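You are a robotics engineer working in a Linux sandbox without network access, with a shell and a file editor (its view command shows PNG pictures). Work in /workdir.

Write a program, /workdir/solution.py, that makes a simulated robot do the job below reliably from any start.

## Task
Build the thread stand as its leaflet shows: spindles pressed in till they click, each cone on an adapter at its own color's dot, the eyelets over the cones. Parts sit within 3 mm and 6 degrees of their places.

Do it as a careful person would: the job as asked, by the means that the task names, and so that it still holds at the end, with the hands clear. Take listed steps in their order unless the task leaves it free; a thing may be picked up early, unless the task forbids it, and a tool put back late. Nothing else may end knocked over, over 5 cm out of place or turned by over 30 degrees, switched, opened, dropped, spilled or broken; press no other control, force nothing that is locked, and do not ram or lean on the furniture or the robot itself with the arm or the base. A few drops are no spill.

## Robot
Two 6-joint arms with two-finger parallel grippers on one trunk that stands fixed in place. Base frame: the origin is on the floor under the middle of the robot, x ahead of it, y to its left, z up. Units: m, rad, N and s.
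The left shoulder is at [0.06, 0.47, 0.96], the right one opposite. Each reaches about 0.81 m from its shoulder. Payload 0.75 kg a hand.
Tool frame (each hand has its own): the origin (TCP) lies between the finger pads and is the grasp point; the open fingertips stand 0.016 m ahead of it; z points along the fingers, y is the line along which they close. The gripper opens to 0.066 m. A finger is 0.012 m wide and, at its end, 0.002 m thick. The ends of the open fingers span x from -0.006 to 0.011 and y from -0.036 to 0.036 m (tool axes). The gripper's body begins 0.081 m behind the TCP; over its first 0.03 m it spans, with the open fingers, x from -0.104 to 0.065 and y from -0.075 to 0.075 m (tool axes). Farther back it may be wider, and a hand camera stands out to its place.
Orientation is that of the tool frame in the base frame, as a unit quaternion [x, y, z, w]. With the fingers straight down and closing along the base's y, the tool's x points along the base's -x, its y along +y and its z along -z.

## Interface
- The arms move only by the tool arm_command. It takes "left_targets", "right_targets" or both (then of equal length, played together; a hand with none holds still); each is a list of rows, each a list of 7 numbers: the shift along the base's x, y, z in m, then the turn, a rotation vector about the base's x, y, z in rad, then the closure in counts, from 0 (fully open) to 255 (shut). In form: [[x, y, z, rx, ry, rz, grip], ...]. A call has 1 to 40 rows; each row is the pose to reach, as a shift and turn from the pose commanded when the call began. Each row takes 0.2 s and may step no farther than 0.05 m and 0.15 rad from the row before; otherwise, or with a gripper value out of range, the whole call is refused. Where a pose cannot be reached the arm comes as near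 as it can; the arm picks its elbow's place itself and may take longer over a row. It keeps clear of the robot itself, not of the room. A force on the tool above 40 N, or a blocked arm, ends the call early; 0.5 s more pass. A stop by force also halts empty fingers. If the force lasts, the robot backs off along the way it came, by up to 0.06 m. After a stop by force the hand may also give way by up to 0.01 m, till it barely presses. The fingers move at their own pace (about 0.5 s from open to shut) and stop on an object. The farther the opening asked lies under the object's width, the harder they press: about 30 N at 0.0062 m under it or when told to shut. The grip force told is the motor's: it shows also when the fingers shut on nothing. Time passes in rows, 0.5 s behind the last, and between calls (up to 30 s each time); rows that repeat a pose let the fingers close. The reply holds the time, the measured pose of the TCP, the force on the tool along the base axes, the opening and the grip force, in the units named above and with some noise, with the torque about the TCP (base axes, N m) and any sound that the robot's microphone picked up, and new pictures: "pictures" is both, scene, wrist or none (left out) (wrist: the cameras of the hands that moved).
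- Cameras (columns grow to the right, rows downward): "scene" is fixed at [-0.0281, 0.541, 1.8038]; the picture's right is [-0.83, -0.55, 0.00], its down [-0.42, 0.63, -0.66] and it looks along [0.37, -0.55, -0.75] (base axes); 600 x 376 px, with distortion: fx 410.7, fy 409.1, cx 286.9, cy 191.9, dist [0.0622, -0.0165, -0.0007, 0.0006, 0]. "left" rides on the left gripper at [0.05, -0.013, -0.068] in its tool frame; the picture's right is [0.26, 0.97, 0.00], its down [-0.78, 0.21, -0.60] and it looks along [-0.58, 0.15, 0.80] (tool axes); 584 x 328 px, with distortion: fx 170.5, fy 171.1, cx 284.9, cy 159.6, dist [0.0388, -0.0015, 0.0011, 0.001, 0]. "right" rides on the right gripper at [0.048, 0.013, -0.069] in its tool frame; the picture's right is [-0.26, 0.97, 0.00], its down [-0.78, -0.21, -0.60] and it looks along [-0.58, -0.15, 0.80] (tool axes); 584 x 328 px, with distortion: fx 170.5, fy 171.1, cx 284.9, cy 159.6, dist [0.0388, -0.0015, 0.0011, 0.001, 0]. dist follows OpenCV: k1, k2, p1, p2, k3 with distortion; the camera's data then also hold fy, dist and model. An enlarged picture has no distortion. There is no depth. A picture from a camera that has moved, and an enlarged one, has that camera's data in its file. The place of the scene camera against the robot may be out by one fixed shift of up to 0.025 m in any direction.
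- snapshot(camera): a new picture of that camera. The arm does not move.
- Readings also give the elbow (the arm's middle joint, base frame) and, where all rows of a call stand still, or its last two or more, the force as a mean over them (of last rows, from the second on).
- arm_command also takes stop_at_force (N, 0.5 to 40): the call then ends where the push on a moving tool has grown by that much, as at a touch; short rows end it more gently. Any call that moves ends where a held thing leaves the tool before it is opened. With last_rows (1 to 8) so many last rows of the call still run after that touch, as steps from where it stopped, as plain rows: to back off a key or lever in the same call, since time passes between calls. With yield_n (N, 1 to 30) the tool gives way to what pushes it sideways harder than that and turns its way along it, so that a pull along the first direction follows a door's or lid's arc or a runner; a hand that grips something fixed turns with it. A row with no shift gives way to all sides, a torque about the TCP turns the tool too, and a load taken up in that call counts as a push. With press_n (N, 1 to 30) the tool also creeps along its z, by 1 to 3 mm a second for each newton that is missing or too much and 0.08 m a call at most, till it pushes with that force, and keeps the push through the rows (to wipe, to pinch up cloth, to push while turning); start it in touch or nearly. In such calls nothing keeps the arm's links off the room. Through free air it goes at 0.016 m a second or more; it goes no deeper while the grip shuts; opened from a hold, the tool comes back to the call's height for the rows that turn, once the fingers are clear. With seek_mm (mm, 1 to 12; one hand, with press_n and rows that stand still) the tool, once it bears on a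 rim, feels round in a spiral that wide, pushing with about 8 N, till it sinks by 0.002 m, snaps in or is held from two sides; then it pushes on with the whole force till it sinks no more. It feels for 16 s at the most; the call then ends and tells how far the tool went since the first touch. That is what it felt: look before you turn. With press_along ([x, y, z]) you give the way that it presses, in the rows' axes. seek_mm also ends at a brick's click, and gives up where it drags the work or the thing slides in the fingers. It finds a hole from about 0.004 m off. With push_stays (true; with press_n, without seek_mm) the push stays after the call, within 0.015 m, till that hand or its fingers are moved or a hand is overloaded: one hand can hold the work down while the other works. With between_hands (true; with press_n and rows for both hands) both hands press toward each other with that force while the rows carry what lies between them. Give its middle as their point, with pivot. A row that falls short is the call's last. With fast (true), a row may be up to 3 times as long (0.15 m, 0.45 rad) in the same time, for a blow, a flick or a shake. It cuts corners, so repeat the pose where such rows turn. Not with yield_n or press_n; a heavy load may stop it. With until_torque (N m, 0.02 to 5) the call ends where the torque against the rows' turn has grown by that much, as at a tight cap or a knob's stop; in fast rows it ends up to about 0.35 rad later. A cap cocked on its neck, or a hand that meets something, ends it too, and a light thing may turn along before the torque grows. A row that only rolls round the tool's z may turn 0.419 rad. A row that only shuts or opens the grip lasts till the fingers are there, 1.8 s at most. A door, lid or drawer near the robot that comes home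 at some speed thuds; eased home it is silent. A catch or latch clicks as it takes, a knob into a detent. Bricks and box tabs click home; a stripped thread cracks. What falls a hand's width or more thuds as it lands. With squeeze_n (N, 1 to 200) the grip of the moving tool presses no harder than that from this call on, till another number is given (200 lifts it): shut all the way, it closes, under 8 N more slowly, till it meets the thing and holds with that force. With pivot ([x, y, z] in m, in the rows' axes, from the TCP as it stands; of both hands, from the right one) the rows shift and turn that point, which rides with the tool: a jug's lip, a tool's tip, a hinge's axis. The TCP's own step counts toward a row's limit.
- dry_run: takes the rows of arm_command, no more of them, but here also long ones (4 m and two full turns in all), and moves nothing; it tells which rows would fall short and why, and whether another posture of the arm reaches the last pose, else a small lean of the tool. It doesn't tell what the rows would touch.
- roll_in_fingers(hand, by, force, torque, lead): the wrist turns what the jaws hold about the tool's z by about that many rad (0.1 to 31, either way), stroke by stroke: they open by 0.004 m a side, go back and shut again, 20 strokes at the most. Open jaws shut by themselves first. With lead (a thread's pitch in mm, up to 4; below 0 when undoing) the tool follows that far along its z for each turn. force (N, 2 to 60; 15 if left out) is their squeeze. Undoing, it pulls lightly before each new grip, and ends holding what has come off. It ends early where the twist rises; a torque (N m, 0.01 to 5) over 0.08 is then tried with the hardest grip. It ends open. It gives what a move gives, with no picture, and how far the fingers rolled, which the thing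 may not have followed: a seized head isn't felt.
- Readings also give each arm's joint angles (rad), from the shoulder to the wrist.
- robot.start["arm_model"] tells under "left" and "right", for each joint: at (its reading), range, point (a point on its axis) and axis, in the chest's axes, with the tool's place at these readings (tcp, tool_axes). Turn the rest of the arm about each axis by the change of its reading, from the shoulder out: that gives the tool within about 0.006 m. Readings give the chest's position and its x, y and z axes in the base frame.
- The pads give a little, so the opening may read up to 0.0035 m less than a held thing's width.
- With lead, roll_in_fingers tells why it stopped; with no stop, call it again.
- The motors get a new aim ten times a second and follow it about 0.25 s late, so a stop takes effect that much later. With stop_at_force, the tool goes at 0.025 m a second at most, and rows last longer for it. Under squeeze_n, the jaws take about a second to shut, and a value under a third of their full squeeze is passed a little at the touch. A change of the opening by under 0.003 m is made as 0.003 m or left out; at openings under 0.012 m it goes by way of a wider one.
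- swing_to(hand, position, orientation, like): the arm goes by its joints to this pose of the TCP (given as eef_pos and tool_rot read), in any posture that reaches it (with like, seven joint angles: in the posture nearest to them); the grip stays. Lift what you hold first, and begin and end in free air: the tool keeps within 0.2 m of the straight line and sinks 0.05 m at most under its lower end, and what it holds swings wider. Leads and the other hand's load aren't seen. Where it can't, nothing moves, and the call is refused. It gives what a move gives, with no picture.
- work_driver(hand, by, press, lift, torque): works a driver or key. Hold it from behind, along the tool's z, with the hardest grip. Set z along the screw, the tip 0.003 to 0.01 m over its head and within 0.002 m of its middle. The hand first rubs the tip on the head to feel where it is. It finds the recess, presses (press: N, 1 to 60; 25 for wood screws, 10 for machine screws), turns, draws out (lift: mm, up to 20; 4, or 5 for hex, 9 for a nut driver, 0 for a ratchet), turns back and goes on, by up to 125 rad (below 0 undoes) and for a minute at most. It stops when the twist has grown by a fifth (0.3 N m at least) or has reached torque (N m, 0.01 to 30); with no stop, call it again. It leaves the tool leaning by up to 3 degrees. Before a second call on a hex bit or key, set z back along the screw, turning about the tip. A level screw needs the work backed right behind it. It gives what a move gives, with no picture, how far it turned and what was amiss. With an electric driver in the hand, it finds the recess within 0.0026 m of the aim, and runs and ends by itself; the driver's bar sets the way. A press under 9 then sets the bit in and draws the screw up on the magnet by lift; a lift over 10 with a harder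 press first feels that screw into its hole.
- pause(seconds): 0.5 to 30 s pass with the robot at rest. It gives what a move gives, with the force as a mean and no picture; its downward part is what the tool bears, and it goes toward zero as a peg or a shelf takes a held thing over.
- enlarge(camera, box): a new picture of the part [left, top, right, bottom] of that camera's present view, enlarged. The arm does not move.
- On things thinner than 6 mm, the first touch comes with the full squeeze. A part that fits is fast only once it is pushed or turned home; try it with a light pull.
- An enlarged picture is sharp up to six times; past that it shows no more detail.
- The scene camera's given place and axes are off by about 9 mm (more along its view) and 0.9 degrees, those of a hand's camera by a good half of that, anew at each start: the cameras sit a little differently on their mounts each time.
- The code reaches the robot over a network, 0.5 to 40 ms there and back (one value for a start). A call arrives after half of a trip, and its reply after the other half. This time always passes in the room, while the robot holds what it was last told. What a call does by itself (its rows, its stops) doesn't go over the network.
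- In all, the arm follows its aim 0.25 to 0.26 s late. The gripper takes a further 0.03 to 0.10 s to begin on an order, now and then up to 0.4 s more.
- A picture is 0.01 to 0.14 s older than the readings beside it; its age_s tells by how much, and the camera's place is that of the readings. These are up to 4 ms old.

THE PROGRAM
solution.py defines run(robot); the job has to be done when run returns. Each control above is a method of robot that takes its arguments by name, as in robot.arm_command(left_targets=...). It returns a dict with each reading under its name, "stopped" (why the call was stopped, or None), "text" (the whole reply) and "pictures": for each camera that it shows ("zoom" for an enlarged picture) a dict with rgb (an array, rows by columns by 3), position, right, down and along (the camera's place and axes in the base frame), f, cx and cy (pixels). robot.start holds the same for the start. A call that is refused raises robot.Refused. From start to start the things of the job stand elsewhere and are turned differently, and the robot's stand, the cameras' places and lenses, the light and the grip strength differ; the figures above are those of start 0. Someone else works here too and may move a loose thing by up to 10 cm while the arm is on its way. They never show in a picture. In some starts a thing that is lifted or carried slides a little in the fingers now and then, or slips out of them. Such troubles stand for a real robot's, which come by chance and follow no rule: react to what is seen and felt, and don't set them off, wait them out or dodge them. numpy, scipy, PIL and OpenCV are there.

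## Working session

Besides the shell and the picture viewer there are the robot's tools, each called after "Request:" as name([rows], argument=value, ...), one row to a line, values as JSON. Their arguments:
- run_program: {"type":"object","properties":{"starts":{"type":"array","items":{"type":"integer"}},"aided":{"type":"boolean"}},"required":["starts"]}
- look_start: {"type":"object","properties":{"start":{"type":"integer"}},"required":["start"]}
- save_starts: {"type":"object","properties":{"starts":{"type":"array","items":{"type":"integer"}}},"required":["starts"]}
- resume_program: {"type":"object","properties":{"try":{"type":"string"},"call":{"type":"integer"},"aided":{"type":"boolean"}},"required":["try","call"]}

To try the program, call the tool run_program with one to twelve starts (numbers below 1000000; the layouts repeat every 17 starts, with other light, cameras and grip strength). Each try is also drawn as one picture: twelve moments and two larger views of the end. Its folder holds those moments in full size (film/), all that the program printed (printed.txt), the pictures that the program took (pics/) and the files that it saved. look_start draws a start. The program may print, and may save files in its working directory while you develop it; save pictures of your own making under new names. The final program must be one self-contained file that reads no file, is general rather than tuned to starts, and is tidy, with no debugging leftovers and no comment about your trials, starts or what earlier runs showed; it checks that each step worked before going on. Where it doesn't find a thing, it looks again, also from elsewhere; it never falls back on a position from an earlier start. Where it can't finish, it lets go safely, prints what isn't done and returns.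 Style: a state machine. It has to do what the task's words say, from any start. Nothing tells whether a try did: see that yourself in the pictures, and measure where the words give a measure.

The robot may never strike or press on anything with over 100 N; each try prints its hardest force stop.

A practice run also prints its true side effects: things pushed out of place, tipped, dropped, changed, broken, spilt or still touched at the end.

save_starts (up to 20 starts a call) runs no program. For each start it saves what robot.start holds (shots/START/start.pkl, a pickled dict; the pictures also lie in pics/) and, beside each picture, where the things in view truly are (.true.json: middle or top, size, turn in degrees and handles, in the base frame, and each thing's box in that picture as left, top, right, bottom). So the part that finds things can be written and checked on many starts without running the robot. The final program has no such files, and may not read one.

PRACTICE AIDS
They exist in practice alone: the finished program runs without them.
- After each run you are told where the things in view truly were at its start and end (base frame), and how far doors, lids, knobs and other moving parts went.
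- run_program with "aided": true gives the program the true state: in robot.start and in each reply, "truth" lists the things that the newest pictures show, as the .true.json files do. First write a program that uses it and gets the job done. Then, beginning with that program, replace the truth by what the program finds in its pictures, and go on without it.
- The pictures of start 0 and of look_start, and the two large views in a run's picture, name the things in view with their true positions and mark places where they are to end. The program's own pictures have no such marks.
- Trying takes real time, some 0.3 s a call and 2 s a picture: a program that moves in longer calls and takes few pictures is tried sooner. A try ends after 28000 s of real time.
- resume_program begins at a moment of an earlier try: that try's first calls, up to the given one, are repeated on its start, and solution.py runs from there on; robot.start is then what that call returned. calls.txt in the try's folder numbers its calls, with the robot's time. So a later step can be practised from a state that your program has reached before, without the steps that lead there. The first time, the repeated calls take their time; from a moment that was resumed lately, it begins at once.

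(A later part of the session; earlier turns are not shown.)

View /workdir/runs/025_start146/film.png

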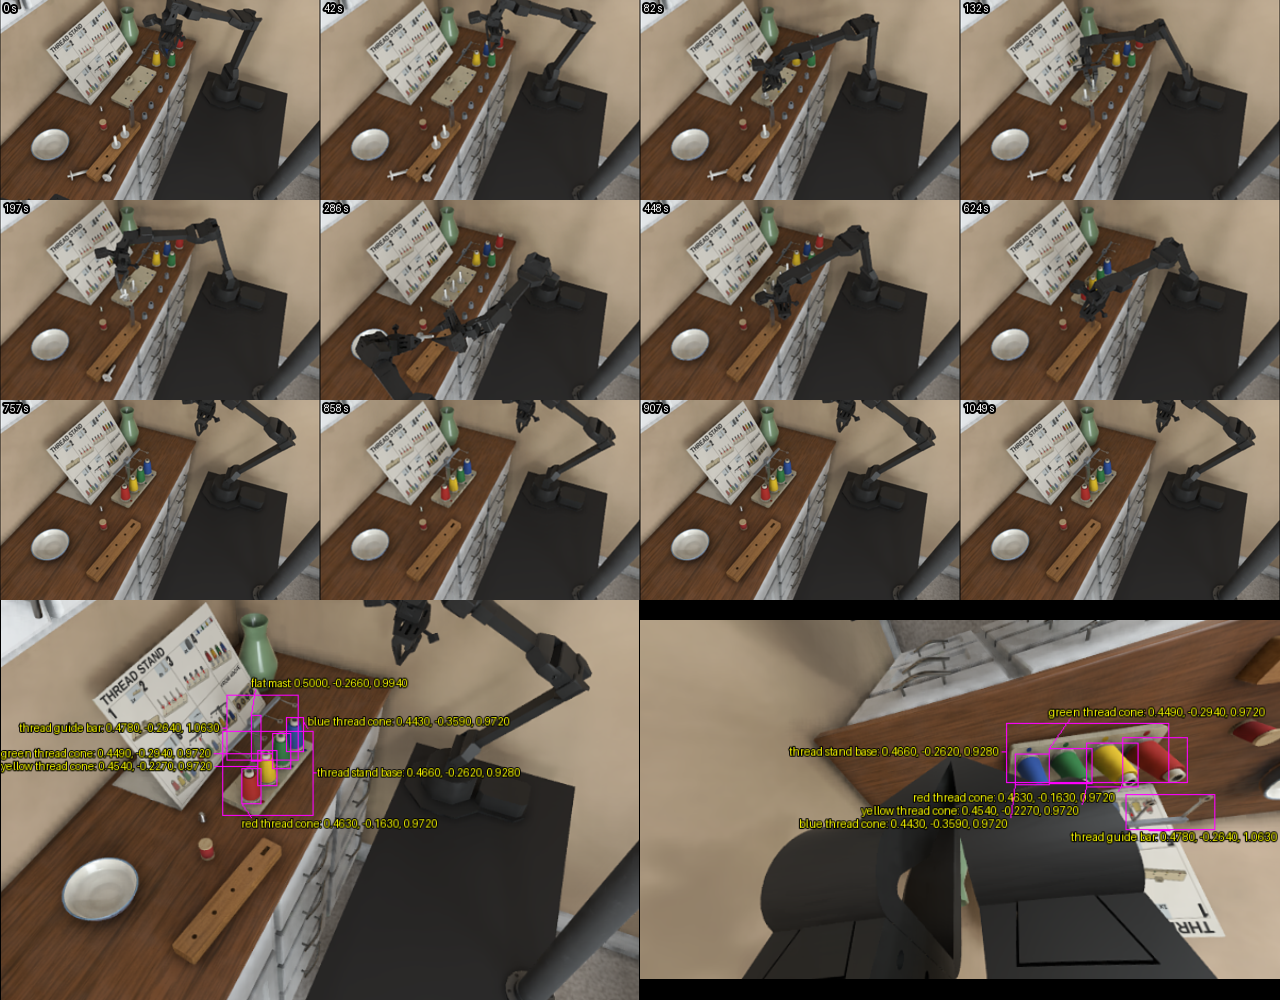

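```bash
cd /workdir/runs/025_start146; grep -n "== call" log.txt | awk '{print $3,$4,$5,$6,$7,$8,$9,$10,$11,$12}' | grep NEXT | head -20; awk '/== call 4[0-9][0-9] PICK mast/,/== call 488/' log.txt | grep -v "^   #.*\(cone\|adapter\|spindle\|rack\)" | cut -c1-170 | head -150
```

```text
27 NEXT_STEP done 0 wall 54 cpu 18  
67 NEXT_STEP spindle done 1 wall 118 cpu 23 
94 NEXT_STEP spindle done 2 wall 167 cpu 26 
149 NEXT_STEP spindle done 3 wall 281 cpu 39 
196 NEXT_STEP spindle done 4 wall 394 cpu 52 
225 NEXT_STEP adapter done 5 wall 440 cpu 60 
255 NEXT_STEP adapter done 6 wall 488 cpu 70 
284 NEXT_STEP adapter done 7 wall 527 cpu 74 
309 NEXT_STEP adapter done 8 wall 568 cpu 77 
339 NEXT_STEP red cone done 9 wall 617 cpu 80
370 NEXT_STEP yellow cone done 10 wall 655 cpu 83
398 NEXT_STEP green cone done 11 wall 691 cpu 85
427 NEXT_STEP blue cone done 12 wall 728 cpu 87
458 NEXT_STEP mast done 13 wall 783 cpu 90 
== call 427 PICK mast done 12 wall 728 cpu 87
      GRIP right h78 w24/38 l15 c1.7 at [ 0.37 -0.04  0.99] tilt 0
#428 r 30 rows g67  F[-3.2 -6.1 -3.8] w48.2  
      travel 2 legs miss [-0.7 -2.1  2.8 -0.2  0.2  0.3] q[ 1.08  0.56  0.78 -0.23  1.68  1.14] off[-0.37  0.24 -0.26 -0.63  1.3   1.56] st[0.58 1.14 1.22 0.48 1.39 0.77]
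#429 r 2 rows g108  F[-2.5 -5.4 -3.2] w38.2  
   #430 right base sh0.72 cov0.90 sup101 d[-0.3  2.7  0.5 -0.2  0.  -0.4]
   #430 right mast sh0.75 cov0.89 sup84 d[-0.2 -0.2  0.5 -0.1 -0.   0. ]
#431 r 7 rows g108  F[3.6 6.3 3.6] w38.2  
      glide miss [ 2.1  1.6 -1.9  0.3 -0.1 -0.1]
   #432 right mast sh0.73 cov0.78 sup119 d[-0.3 -0.1  0.4 -0.  -0.1  0. ]
#433 r 7 rows g108  F[2.8 4.  1.8] w38.2  
      glide miss [ 0.7  0.4  3.5  0.4 -0.4 -0. ]
#434 r 4 rows g108  F[-0.2  0.9 -0.4] w38.2  
      glide miss [ 0.5 -1.1 -2.8 -0.6 -0.1 -0.1]
#435 r 4 rows g108  F[-0.2  1.4  0.1] w38.2  
      glide miss [ 0.   0.8  0.8  0.1 -0.  -0.1]
#436 r 2 rows g255  F[2.4 5.7 4.4] w23.1  
#437 r 7 rows g255  F[-3.8 -5.6 -4.6] w23.1  
      glide miss [-1.5 -1.5 -2.1 -0.5  0.5 -0.1]
   #438 right mast sh0.82 cov0.77 sup90 d[-0.   0.6  0.   0.4 -0.4  0. ]
== call 438 LINE_UP mast done 12 wall 746 cpu 89
#439 r 20 rows g255  F[-3.3  0.3 -2. ] w23.1  
      travel 2 legs miss [-0.9  2.4 -1.9  0.1  0.2  0.1] q[ 0.5   0.27  1.29 -0.15  1.34  0.59] off[-0.44  0.24 -0.45 -0.19  1.22  1.72] st[0.54 1.19 1.18 0.7  1.3  0.84]
   #440 right mast sh0.86 cov0.36 sup127 d[ 0.1 -0.5 -0.6  0.3  1.3 -1. ]
   #441 right base sh0.98 cov0.77 sup71 d[ 2.1  0.1 -0.5  0.   0.1  0.4]
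   #442 scene base sh0.76 cov0.73 sup95 d[ 0.2 -0.   0.   0.  -0.  -0. ]
   #442 scene mast sh0.84 cov0.20 sup57 d[-0.1 -0.1 -0.   0.1  0.6  1. ]
      sight scene h33.5 miss[-1.73  1.34] tilt[-0.2  0.1  0.9]
   #443 right base sh0.99 cov0.77 sup72 d[ 0.   0.  -0.1 -0.  -0.   0. ]
   #443 right mast sh0.84 cov0.36 sup93 d[-0.  0.  0.  0.  0. -0.]
      sight right h33.6 miss[-1.63  1.31] tilt[-0.2  0.1  0.9]
#444 r 6 rows g255  F[2.1 1.  1.2] w23.1  
      glide miss [ 0.6  0.3  0.8  0.  -0.2 -0.1]
   #445 right base sh0.96 cov0.81 sup69 d[-0.1  0.1  0.  -0.  -0.   0. ]
   #445 right mast sh0.88 cov0.36 sup97 d[-0.1  0.   0.   0.1 -0.  -0.1]
      sight right h25.5 miss[1.77 0.19] tilt[ 0.  -0.3 -0.1]
#446 r 4 rows g255  F[3.9 2.  0.5] w23.1  
      glide miss [ 0.4  0.3  0.2  0.  -0.1 -0.1]
   #447 right base sh0.95 cov0.82 sup67 d[-0.  0.  0. -0. -0.  0.]
   #447 right mast sh0.89 cov0.36 sup98 d[ 0.  0.  0.  0. -0.  0.]
      sight right h24.1 miss[ 1.55 -0.02] tilt[ 0.  -0.2 -0.1]
#448 r 4 rows g255  F[ 1.4  0.5 -1.2] w23.1  
      glide miss [-0.5 -0.7 -0.8 -0.2  0.1 -0.1]
   #449 right base sh0.89 cov0.79 sup68 d[ 0.3  0.  -0.  -0.   0.   0. ]
   #449 right mast sh0.88 cov0.36 sup97 d[-0.  0.  0.  0. -0.  0.]
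      sight right h24.1 miss[ 0.67 -0.82] tilt[-0.1 -0.1 -0.1]
#450 r 7 rows g255  F[-1.   0.1 -3.6] w23.1  
      glide miss [-0.8 -0.2 -2.8 -0.1  0.2  0.2]
   #451 right base sh0.85 cov0.81 sup61 d[-0.2 -0.  -0.1  0.  -0.  -0. ]
   #451 right mast sh0.88 cov0.34 sup96 d[ 0.1  0.1  0.  -0.   0.   0. ]
      sight right h10.6 miss[-0.21 -0.41] tilt[-0.   0.1  0.2]
== call 451 PRESS_HOME mast done 12 wall 766 cpu 90
#452 r 5 rows g255  F[ 0.1 -0.1 -1.7] w23.1  
      glide miss [ 0.4  0.1 -0.6  0.1  0.2  0.3]
#453 r 4 rows g255  F[1.5 1.6 2.6] w23.1  
      push 6.0 sank 7.1 click False
   #454 right base sh0.86 cov0.83 sup57 d[ 0.   0.2  0.1 -0.  -0.   0. ]
   #454 right mast sh0.89 cov0.47 sup114 d[ 0.2  0.1  0.2 -0.3  0.6 -0.4]
      sight right h-7.7 miss[-0.1  -0.35] tilt[-0.1  0.3  1.1]
#455 r 1 rows g255  F[-0.6  0.1 -1.5] w23.1  
#456 r 2 rows g108  F[-0.7 -0.5 -1.3] w38.1  
#457 r 8 rows g108  F[-1.  -0.5 -1.1] w38.1  
      glide miss [ 1.1 -2.6  2.7  0.3 -0.1 -0.1]
== call 457 CHECK_SEAT mast done 12 wall 782 cpu 90
   #458 right base sh0.94 cov0.86 sup67 d[ 0.1 -0.4 -0.3  0.1  0.  -0. ]
   #458 right mast sh0.69 cov0.31 sup87 d[-0.1  0.4 -0.4  0.1 -0.1  0. ]
      sight right h0.5 miss[-0.08 -0.1 ] tilt[ 0.   0.1 -0.1]
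== call 458 NEXT_STEP mast done 13 wall 783 cpu 90
== call 458 PICK bar done 13 wall 783 cpu 90
      GRIP right h19 w32/42 l30 c3.5 at [ 0.51 -0.53  0.92] tilt 0
#459 r 29 rows g108  F[ 1.9  1.2 -0.5] w38.1  
      travel 2 legs miss [ 0.1  1.3 -0.6 -0.   0.   0.2] q[-0.15  0.    1.93  0.14  0.68 -0.28] off[-0.43  0.18 -0.23 -0.48  1.21  1.47] st[0.63 1.17 1.12 0.68 1.24 0.84]
#460 r 2 rows g93  F[2.2 1.  0.9] w42.1  
   #461 right bar sh0.87 cov0.74 sup269 d[ 1.3  0.6  0.  -0.5  0.   0.5]
#462 r 6 rows g93  F[-0.4 -0.4 -0.9] w42.1  
      glide miss [-1.4 -1.4 -1.7 -0.   0.4  0. ]
   #463 right bar sh0.86 cov0.73 sup257 d[ 0.2  0.2 -0.1 -0.3  0.1  0. ]
#464 r 7 rows g93  F[-1.7  1.6 -1. ] w42.1  
      glide miss [-0.1 -0.3  0.4 -0.1 -0.3 -0.1]
#465 r 2 rows g255  F[-1.1  0.7  0.3] w30.8  
#466 r 7 rows g255  F[-0.3  0.4 -0.4] w30.8  
      glide miss [ 0.9  0.4  0.1  0.2  0.  -0.1]
   #467 right bar sh0.72 cov0.76 sup190 d[-0.2 -1.1 -0.3 -0.5  0.3  0. ]
== call 467 LINE_UP bar done 13 wall 797 cpu 91
#468 r 20 rows g255  F[ 0.   0.7 -0.8] w30.8  
      travel 3 legs miss [-0.4  1.9 -2.2 -0.   0.3 -0.1] q[ 0.57  0.15  1.25 -0.31  1.32  0.67] off[-0.39  0.56 -0.86 -1.16  2.13  1.73] st[0.74 1.19 1.18 0.77 1.18 0.82]
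   #469 right bar sh0.69 cov0.70 sup182 d[-0.   0.   0.   0.  -0.1  0.1]
   #471 scene mast sh0.66 cov0.73 sup64 d[ 0.3 -0.3 -0.2 -0.  -0.3 -0.4]
   #471 scene bar sh0.65 cov0.74 sup130 d[ 0.1  2.7 -2.6 -0.7 -0.5 -0.3]
      sight scene h30.9 miss[-1.87  5.64] tilt[ 0.8  0.3 -0.1]
   #472 right base sh0.99 cov0.83 sup22 d[ 0.7 -0.2 -1.6  0.2 -0.   0.1]
   #472 right mast sh0.68 cov0.40 sup81 d[ 0.1  0.1 -0.2 -0.1 -0.  -0. ]
   #472 right bar sh0.69 cov0.72 sup181 d[ 0.  0.  0.  0. -0. -0.]
      sight right h30.2 miss[-1.18  4.71] tilt[ 0.7  0.2 -0.1]
#473 r 6 rows g255  F[0.9 0.4 0.1] w30.8  
      glide miss [ 0.7 -0.5  2.   0.1 -0.3  0.1]
   #474 right base sh1.00 cov0.82 sup18 d[ 0.   0.   0.1 -0.   0.  -0. ]
   #474 right mast sh0.63 cov0.35 sup68 d[ 0.2  0.  -0.2  0.   0.1  0. ]
   #474 right bar sh0.71 cov0.70 sup185 d[-0.  0.  0. -0. -0. -0.]
      sight right h24.4 miss[ 1.47 -0.1 ] tilt[ 0.  -0.4  0.1]
#475 r 4 rows g255  F[-0.5 -0.9 -0.6] w30.8  
      glide miss [-1.1 -0.6 -1.6 -0.3  0.2 -0.1]
   #476 right base sh1.00 cov0.83 sup22 d[-0.2 -0.1 -0.1  0.  -0.  -0. ]
   #476 right mast sh0.68 cov0.33 sup75 d[-0.  -0.  -0.1  0.   0.  -0. ]
   #476 right bar sh0.71 cov0.72 sup186 d[ 0.  0. -0.  0.  0. -0.]
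      sight right h21.1 miss[-0.55 -0.7 ] tilt[-0.3  0.1 -0.1]
#477 r 7 rows g255  F[-2.9 -1.8 -2.9] w30.8  
      glide miss [-0.6 -1.7  2.4 -0.1 -0.4 -0.1]
   #478 right base sh1.00 cov0.81 sup23 d[-0.3 -0.1 -0.1  0.  -0.  -0. ]
   #478 right mast sh0.72 cov0.35 sup58 d[-0.1  0.1 -0.1  0.  -0.   0. ]
   #478 right bar sh0.68 cov0.71 sup178 d[-0. -0.  0. -0. -0.  0.]
      sight right h13.9 miss[ 0.31 -0.8 ] tilt[-0.1 -0.5  0. ]
== call 478 PRESS_HOME bar done 13 wall 814 cpu 92
#479 r 6 rows g255  F[ 2.   1.7 -0.6] w30.8  
      glide miss [ 0.3  0.4  0.6  0.2 -0.2  0.2]
#480 r 4 rows g255  F[4.8 2.2 2. ] w30.8  
      push 5.0 sank 3.0 click False
   #481 right base sh0.98 cov0.87 sup22 d[ 0.2  0.2  0.1 -0.   0.   0. ]
   #481 right mast sh0.83 cov0.18 sup90 d[-0.5 -0.1  0.2  0.  -0.1  0.1]
   #481 right bar sh0.68 cov0.74 sup164 d[ 0. -0. -0.  0. -0.  0.]
      sight right h-1.8 miss[-0.91 -0.91] tilt[-0.3  0.4  0.2]
#482 r 1 rows g255  F[-2.1 -1.  -2.8] w30.8  
#483 r 2 rows g93  F[-2.3 -0.6 -3.1] w41.8  
#484 r 8 rows g93  F[1.2 0.6 1.3] w41.8  
      glide miss [ 0.4 -2.9  3.5  0.  -0.5 -0. ]
== call 484 CHECK_SEAT bar done 13 wall 828 cpu 93
   #485 right base sh0.86 cov0.78 sup25 d[-3.3  0.5  0.7 -0.1 -0.3 -0.3]
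   #485 right mast FAILED
   #485 right bar FAILED
      sight right h0.0 miss[0. 0.] tilt[0. 0. 0.]
   #486 scene base sh0.85 cov0.89 sup43 d[-0.2  0.  -0.   0.  -0.  -0. ]
   #486 scene mast sh0.71 cov0.40 sup68 d[-0.2 -0.1  0.   0.   0.1  0.2]
   #486 scene bar FAILED
      sight scene h0.0 miss[0. 0.] tilt[0. 0. 0.]
#487 r 10 rows g93  F[-0.7  0.1 -2.3] w41.8  
      travel 1 legs miss [-0.2  2.1 -1.7 -0.1  0.2  0.1] q[ 0.41 -0.35  1.3   0.03  1.65 -0.07] off[-0.3   0.3  -0.44 -0.21  1.13  1.63] st[0.81 1.12 1.13 0.86 1.21 0.77]
   #488 right base sh0.71 cov0.97 sup20 d[ 6.6  1.4  0.3 -0.2  0.6  0.2]
   #488 right mast sh0.68 cov0.34 sup68 d[ 0.4 -1.1  2.3  0.1 -0.1  0. ]
   #488 right bar sh0.73 cov0.60 sup244 d[ -1.4 -10.5   3.8  -1.3   0.1  -0.5]
      sight right h-11.0 miss[-0.45 -0.2 ] tilt[-0.1 -1.4  0.2]
!! check_seat: the bar is not home
== call 488 RECOVER bar done 13 wall 832 cpu 93
```

```bash
cd /workdir/dev; cat > lg.py <<'E'
"""lg.py RUN [from to]: condensed log"""
import sys,glob,re
def cond(run,lo=0,hi=10**9):
    out=[];n=0
    for l in open(run+'/log.txt'):
        l=l.rstrip()
        m=re.match(r'== call (\d+) (\w+) (.*) done',l)
        if m:
            n=int(m[1])
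            if lo<=n<=hi and m[2]!='NEXT_STEP': out.append(('\n' if m[2] in('PICK','RECOVER','SURVEY') else ' | ')+(f'{n} {m[2][:5]} {m[3]}' if m[2]=='PICK' else f'{n} {m[2][:5]}'))
            continue
        if not lo<=n<=hi: continue
        if m:=re.match(r' +GRIP (\w)\w+ (.*) at .* tilt (\d+)',l): out.append(f' {m[1].upper()}:{m[2]} t{m[3]}')
        elif m:=re.match(r' +sight (\w)\w+ h(\S+) miss\[(.*)\] tilt',l): out.append(f' {"s" if m[1]=="s" else ""}{m[2]}/{sum(float(x)**2 for x in m[3].split())**.5:.1f}')
        elif m:=re.match(r' +push (\S+) sank (\S+) click (\w)',l): out.append(f' P{float(m[1]):.0f}:{m[2]}{"*" if m[3]=="T" else ""}')
        elif m:=re.match(r' +#\d+ (\w)\w+ (new )?(.*) FAILED',l): out.append(f' x{m[1]}{m[3][:4]}')
        elif l.startswith('!!'): out.append(' '+l)
        elif m:=re.match(r'#(\d+) \w \d+ rows g(\d+).*w(\S+) (.*)',l):
            if m[4].strip(): out.append(f' <{m[1]} {m[4].strip()[:70]}>')
            if ' 2 rows g255' in l: out.append(f' w{m[3]}')
    return ''.join(out)
if __name__=='__main__':
    for run in sorted(glob.glob(f'/workdir/runs/{sys.argv[1]}*')): print(run,cond(run,*map(int,sys.argv[2:])))
E
python lg.py 025_start146 27 490;  python lg.py 025_start152 27 500
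```

```text
/workdir/runs/025_start146 
27 PICK spindle R:h40 w11/25 l30 c1.0 t0 | 36 LINE_ s26.0/0.9 25.9/1.0 14.9/1.9 14.5/2.3 15.0/1.9 11.4/3.6 17.1/1.8 16.4/2.4 13.1/2.7 7.3/0.0 | 59 PRESS P10:-0.2 P15:0.7 <63 heard: snap> P20:1.3* | 66 CHECK 0.4/0.1
67 PICK spindle R:h24 w11/25 l-45 c0.8 t0 | 77 LINE_ s24.3/4.5 24.2/4.4 14.2/0.5 4.2/0.4 | 87 PRESS P10:1.1 <90 heard: snap> P15:1.3* | 93 CHECK 0.2/0.1
94 PICK spindle L:h24 w11/25 l105 c0.9 t103 | 104 HAND_ R:h40 w11/25 l30 c1.0 t61 | 117 LINE_ s29.1/3.3 29.1/3.3 13.5/1.3 16.1/2.3 15.2/3.1 11.2/2.9 16.1/2.4 15.3/1.4 15.4/1.0 5.6/0.4 | 140 PRESS P10:0.9 P15:1.0 P20:1.4 <145 heard: snap> P24:2.3* | 148 CHECK 0.2/0.1
149 PICK spindle L:h2 w4/18 l90 c2.6 t102 | 160 HAND_ R:h31 w11/25 l15 c0.6 t57 | 174 LINE_ s22.9/1.4 22.9/1.3 15.8/1.9 16.4/1.7 15.8/1.6 4.8/0.3 | 188 PRESS P10:0.3 P15:0.8 <192 heard: snap> P20:0.7* | 195 CHECK 0.4/0.1
196 PICK adapter R:h19 w22/36 l0 c1.1 t0 | 205 LINE_ s73.8/3.1 74.0/3.3 63.4/2.4 63.4/0.9 64.2/1.1 54.5/0.7 | 218 PRESS P4:0.6 -0.3/0.5 | 224 CHECK -0.2/0.3
225 PICK adapter R:h19 w22/36 l0 c1.1 t0 xradap xradap !! pick: the adapter is not where it was
228 RECOV
228 PICK adapter R:h19 w22/36 l0 c1.1 t0 | 237 LINE_ s74.2/1.7 74.4/1.7 63.5/2.2 64.0/0.8 54.6/0.8 | 248 PRESS P4:1.4 -0.2/0.5 | 254 CHECK 0.3/0.3
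255 PICK adapter R:h19 w22/36 l0 c1.1 t0 | 264 LINE_ s74.9/2.9 74.8/2.8 62.2/2.2 63.8/1.7 63.1/0.6 53.6/0.4 | 277 PRESS P4:0.4 -0.6/0.7 | 283 CHECK 0.0/0.3
284 PICK adapter R:h19 w22/36 l0 c1.1 t0 | 293 LINE_ s74.9/0.6 75.0/0.5 63.6/0.2 53.5/0.7 | 302 PRESS P4:0.6 -0.2/0.7 | 308 CHECK 0.4/0.3
309 PICK red cone R:h55 w34/48 l-15 c0.7 t0 | 318 LINE_ s79.5/5.9 79.5/5.9 58.5/3.9 66.7/1.8 63.2/1.7 50.5/1.2 | 332 PRESS P4:-0.4 -0.0/1.8 | 338 CHECK -0.4/0.6
339 PICK yellow cone R:h55 w34/48 l15 c0.5 t0 | 350 LINE_ s74.7/3.1 74.7/3.1 63.9/1.9 64.8/1.1 64.5/0.9 53.1/1.4 | 363 PRESS P4:1.4 0.0/1.5 | 369 CHECK -0.0/0.9
370 PICK green cone R:h55 w34/48 l15 c0.5 t0 | 380 LINE_ s76.0/0.6 76.1/0.5 63.1/1.8 63.1/0.7 54.8/1.9 | 391 PRESS P4:1.2 0.1/0.8 | 397 CHECK 0.1/0.3
398 PICK blue cone R:h55 w34/48 l15 c0.5 t0 | 407 LINE_ s76.4/0.3 76.3/0.3 64.2/2.5 64.4/1.0 64.2/0.5 53.0/1.3 | 420 PRESS P4:0.4 0.0/0.5 | 426 CHECK 0.3/0.6
427 PICK mast R:h78 w24/38 l15 c1.7 t0 | 438 LINE_ s33.5/2.2 33.6/2.1 25.5/1.8 24.1/1.6 24.1/1.1 10.6/0.5 | 451 PRESS P6:7.1 -7.7/0.4 | 457 CHECK 0.5/0.1
458 PICK bar R:h19 w32/42 l30 c3.5 t0 | 467 LINE_ s30.9/5.9 30.2/4.9 24.4/1.5 21.1/0.9 13.9/0.9 | 478 PRESS P5:3.0 -1.8/1.3 | 484 CHECK xrmast xrbar 0.0/0.0 xsbar s0.0/0.0 -11.0/0.5 !! check_seat: the bar is not home
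488 RECOV | 488 PRESS R:h21 w32/42 l30 c3.5 t1 P5:1.7 1.1/0.6 P10:8.4 xrmast -6.4/4.5
/workdir/runs/025_start152 
27 PICK spindle R:h24 w11/25 l60 c0.9 t0 | 37 LINE_ s29.8/3.1 29.8/3.1 14.8/6.7 13.9/3.0 14.4/0.1 8.2/0.6 | 51 PRESS P10:3.0 <54 heard: snap> P15:1.3* | 57 CHECK 0.4/0.1
58 PICK spindle R:h24 w11/25 l60 c0.9 t0 | 67 LINE_ s29.7/0.8 29.8/0.8 16.0/0.6 11.1/2.0 18.2/1.4 15.0/1.2 15.3/0.9 6.3/0.2 | 87 PRESS P10:1.5 P15:0.4 <91 heard: snap> P20:0.5* | 94 CHECK 0.3/0.1
95 PICK spindle L:h24 w11/25 l105 c0.9 t102 | 107 HAND_ R:h50 w11/25 l0 c1.4 t70 | 121 LINE_ s31.8/4.1 31.9/4.1 12.3/2.8 15.1/1.3 15.3/1.1 10.7/1.6 14.1/0.8 14.5/1.1 16.0/0.8 11.1/2.8 17.1/2.2 14.8/0.7 5.3/0.4 | 152 PRESS P10:1.1 <155 heard: snap> P15:0.5* | 158 CHECK 0.3/0.1
159 PICK spindle L:h2 w4/18 l90 c2.6 t102 | 170 HAND_ R:h31 w11/25 l15 c0.6 t57 | 184 LINE_ s26.8/2.6 26.9/2.6 17.8/3.8 16.1/1.6 15.4/0.8 3.4/0.3 | 198 PRESS P10:-0.2 P15:0.1 <202 heard: snap> P20:1.9* | 205 CHECK 0.4/0.1
206 PICK adapter R:h19 w22/36 l15 c1.2 t0 | 216 LINE_ s75.4/1.5 75.3/1.4 63.6/3.1 64.0/2.4 65.9/0.8 59.0/2.2 64.6/1.9 63.8/0.9 55.3/0.6 | 237 PRESS P4:1.0 0.0/0.2 | 243 CHECK -0.4/0.1
244 PICK adapter R:h19 w22/36 l15 c1.2 t0 | 253 LINE_ s78.0/3.3 78.0/3.2 62.1/1.1 65.5/1.8 64.8/0.4 58.6/2.1 62.1/1.6 63.8/0.5 55.6/0.8 | 274 PRESS P4:-0.1 -0.0/0.5 | 280 CHECK -1.0/0.3
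281 PICK adapter R:h19 w22/36 l0 c1.1 t0 | 291 LINE_ s72.5/2.1 72.6/2.1 64.1/4.2 64.0/0.9 64.4/2.7 56.4/1.2 | 304 PRESS P4:2.2 0.5/0.4 | 310 CHECK -0.1/0.2
311 PICK adapter R:h19 w22/36 l0 c1.1 t0 | 320 LINE_ s76.1/2.3 76.1/2.4 61.7/0.9 63.5/0.8 53.4/0.7 | 331 PRESS P4:0.3 0.0/0.3 | 337 CHECK -0.7/0.2
338 PICK red cone R:h55 w34/48 l30 c0.4 t0 | 347 LINE_ s74.5/4.7 74.3/4.5 64.1/1.2 64.1/0.9 65.4/1.1 54.3/0.5 | 360 PRESS P4:1.8 1.4/0.8 P8:1.3 0.9/1.5 | 368 CHECK 0.8/1.0
369 PICK yellow cone R:h55 w34/48 l15 c0.5 t0 | 378 LINE_ s76.7/3.0 76.8/3.0 62.9/3.5 65.0/1.0 64.9/0.7 52.6/2.0 | 391 PRESS P4:-0.2 -0.1/1.2 | 397 CHECK -0.0/1.0
398 PICK green cone R:h55 w34/48 l15 c0.5 t0 | 407 LINE_ s76.5/1.5 76.6/1.5 62.5/0.3 53.5/0.4 | 416 PRESS P4:1.1 0.2/0.5 | 422 CHECK 0.2/0.2
423 PICK blue cone R:h55 w34/48 l15 c0.5 t0 | 432 LINE_ s79.8/1.5 79.3/1.6 62.1/2.6 64.5/2.3 62.9/1.3 53.0/0.4 | 445 PRESS P4:1.8 0.1/0.7 | 451 CHECK -0.0/0.7
452 PICK mast R:h79 w24/38 l45 c1.6 t0 | 463 LINE_ s35.0/6.1 35.1/6.4 25.1/3.6 22.4/2.0 23.0/0.8 16.1/1.5 | 476 PRESS P6:8.5 -5.4/1.3 | 482 CHECK -4.8/0.1 !! check_seat: the mast is not home
483 RECOV | 483 PRESS R:h80 w24/38 l46 c1.6 t1 P6:7.7 -8.1/0.6 | 497 CHECK -4.0/0.2 !! check_seat: the mast is not home
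498 RECOV
498 SURVE
```

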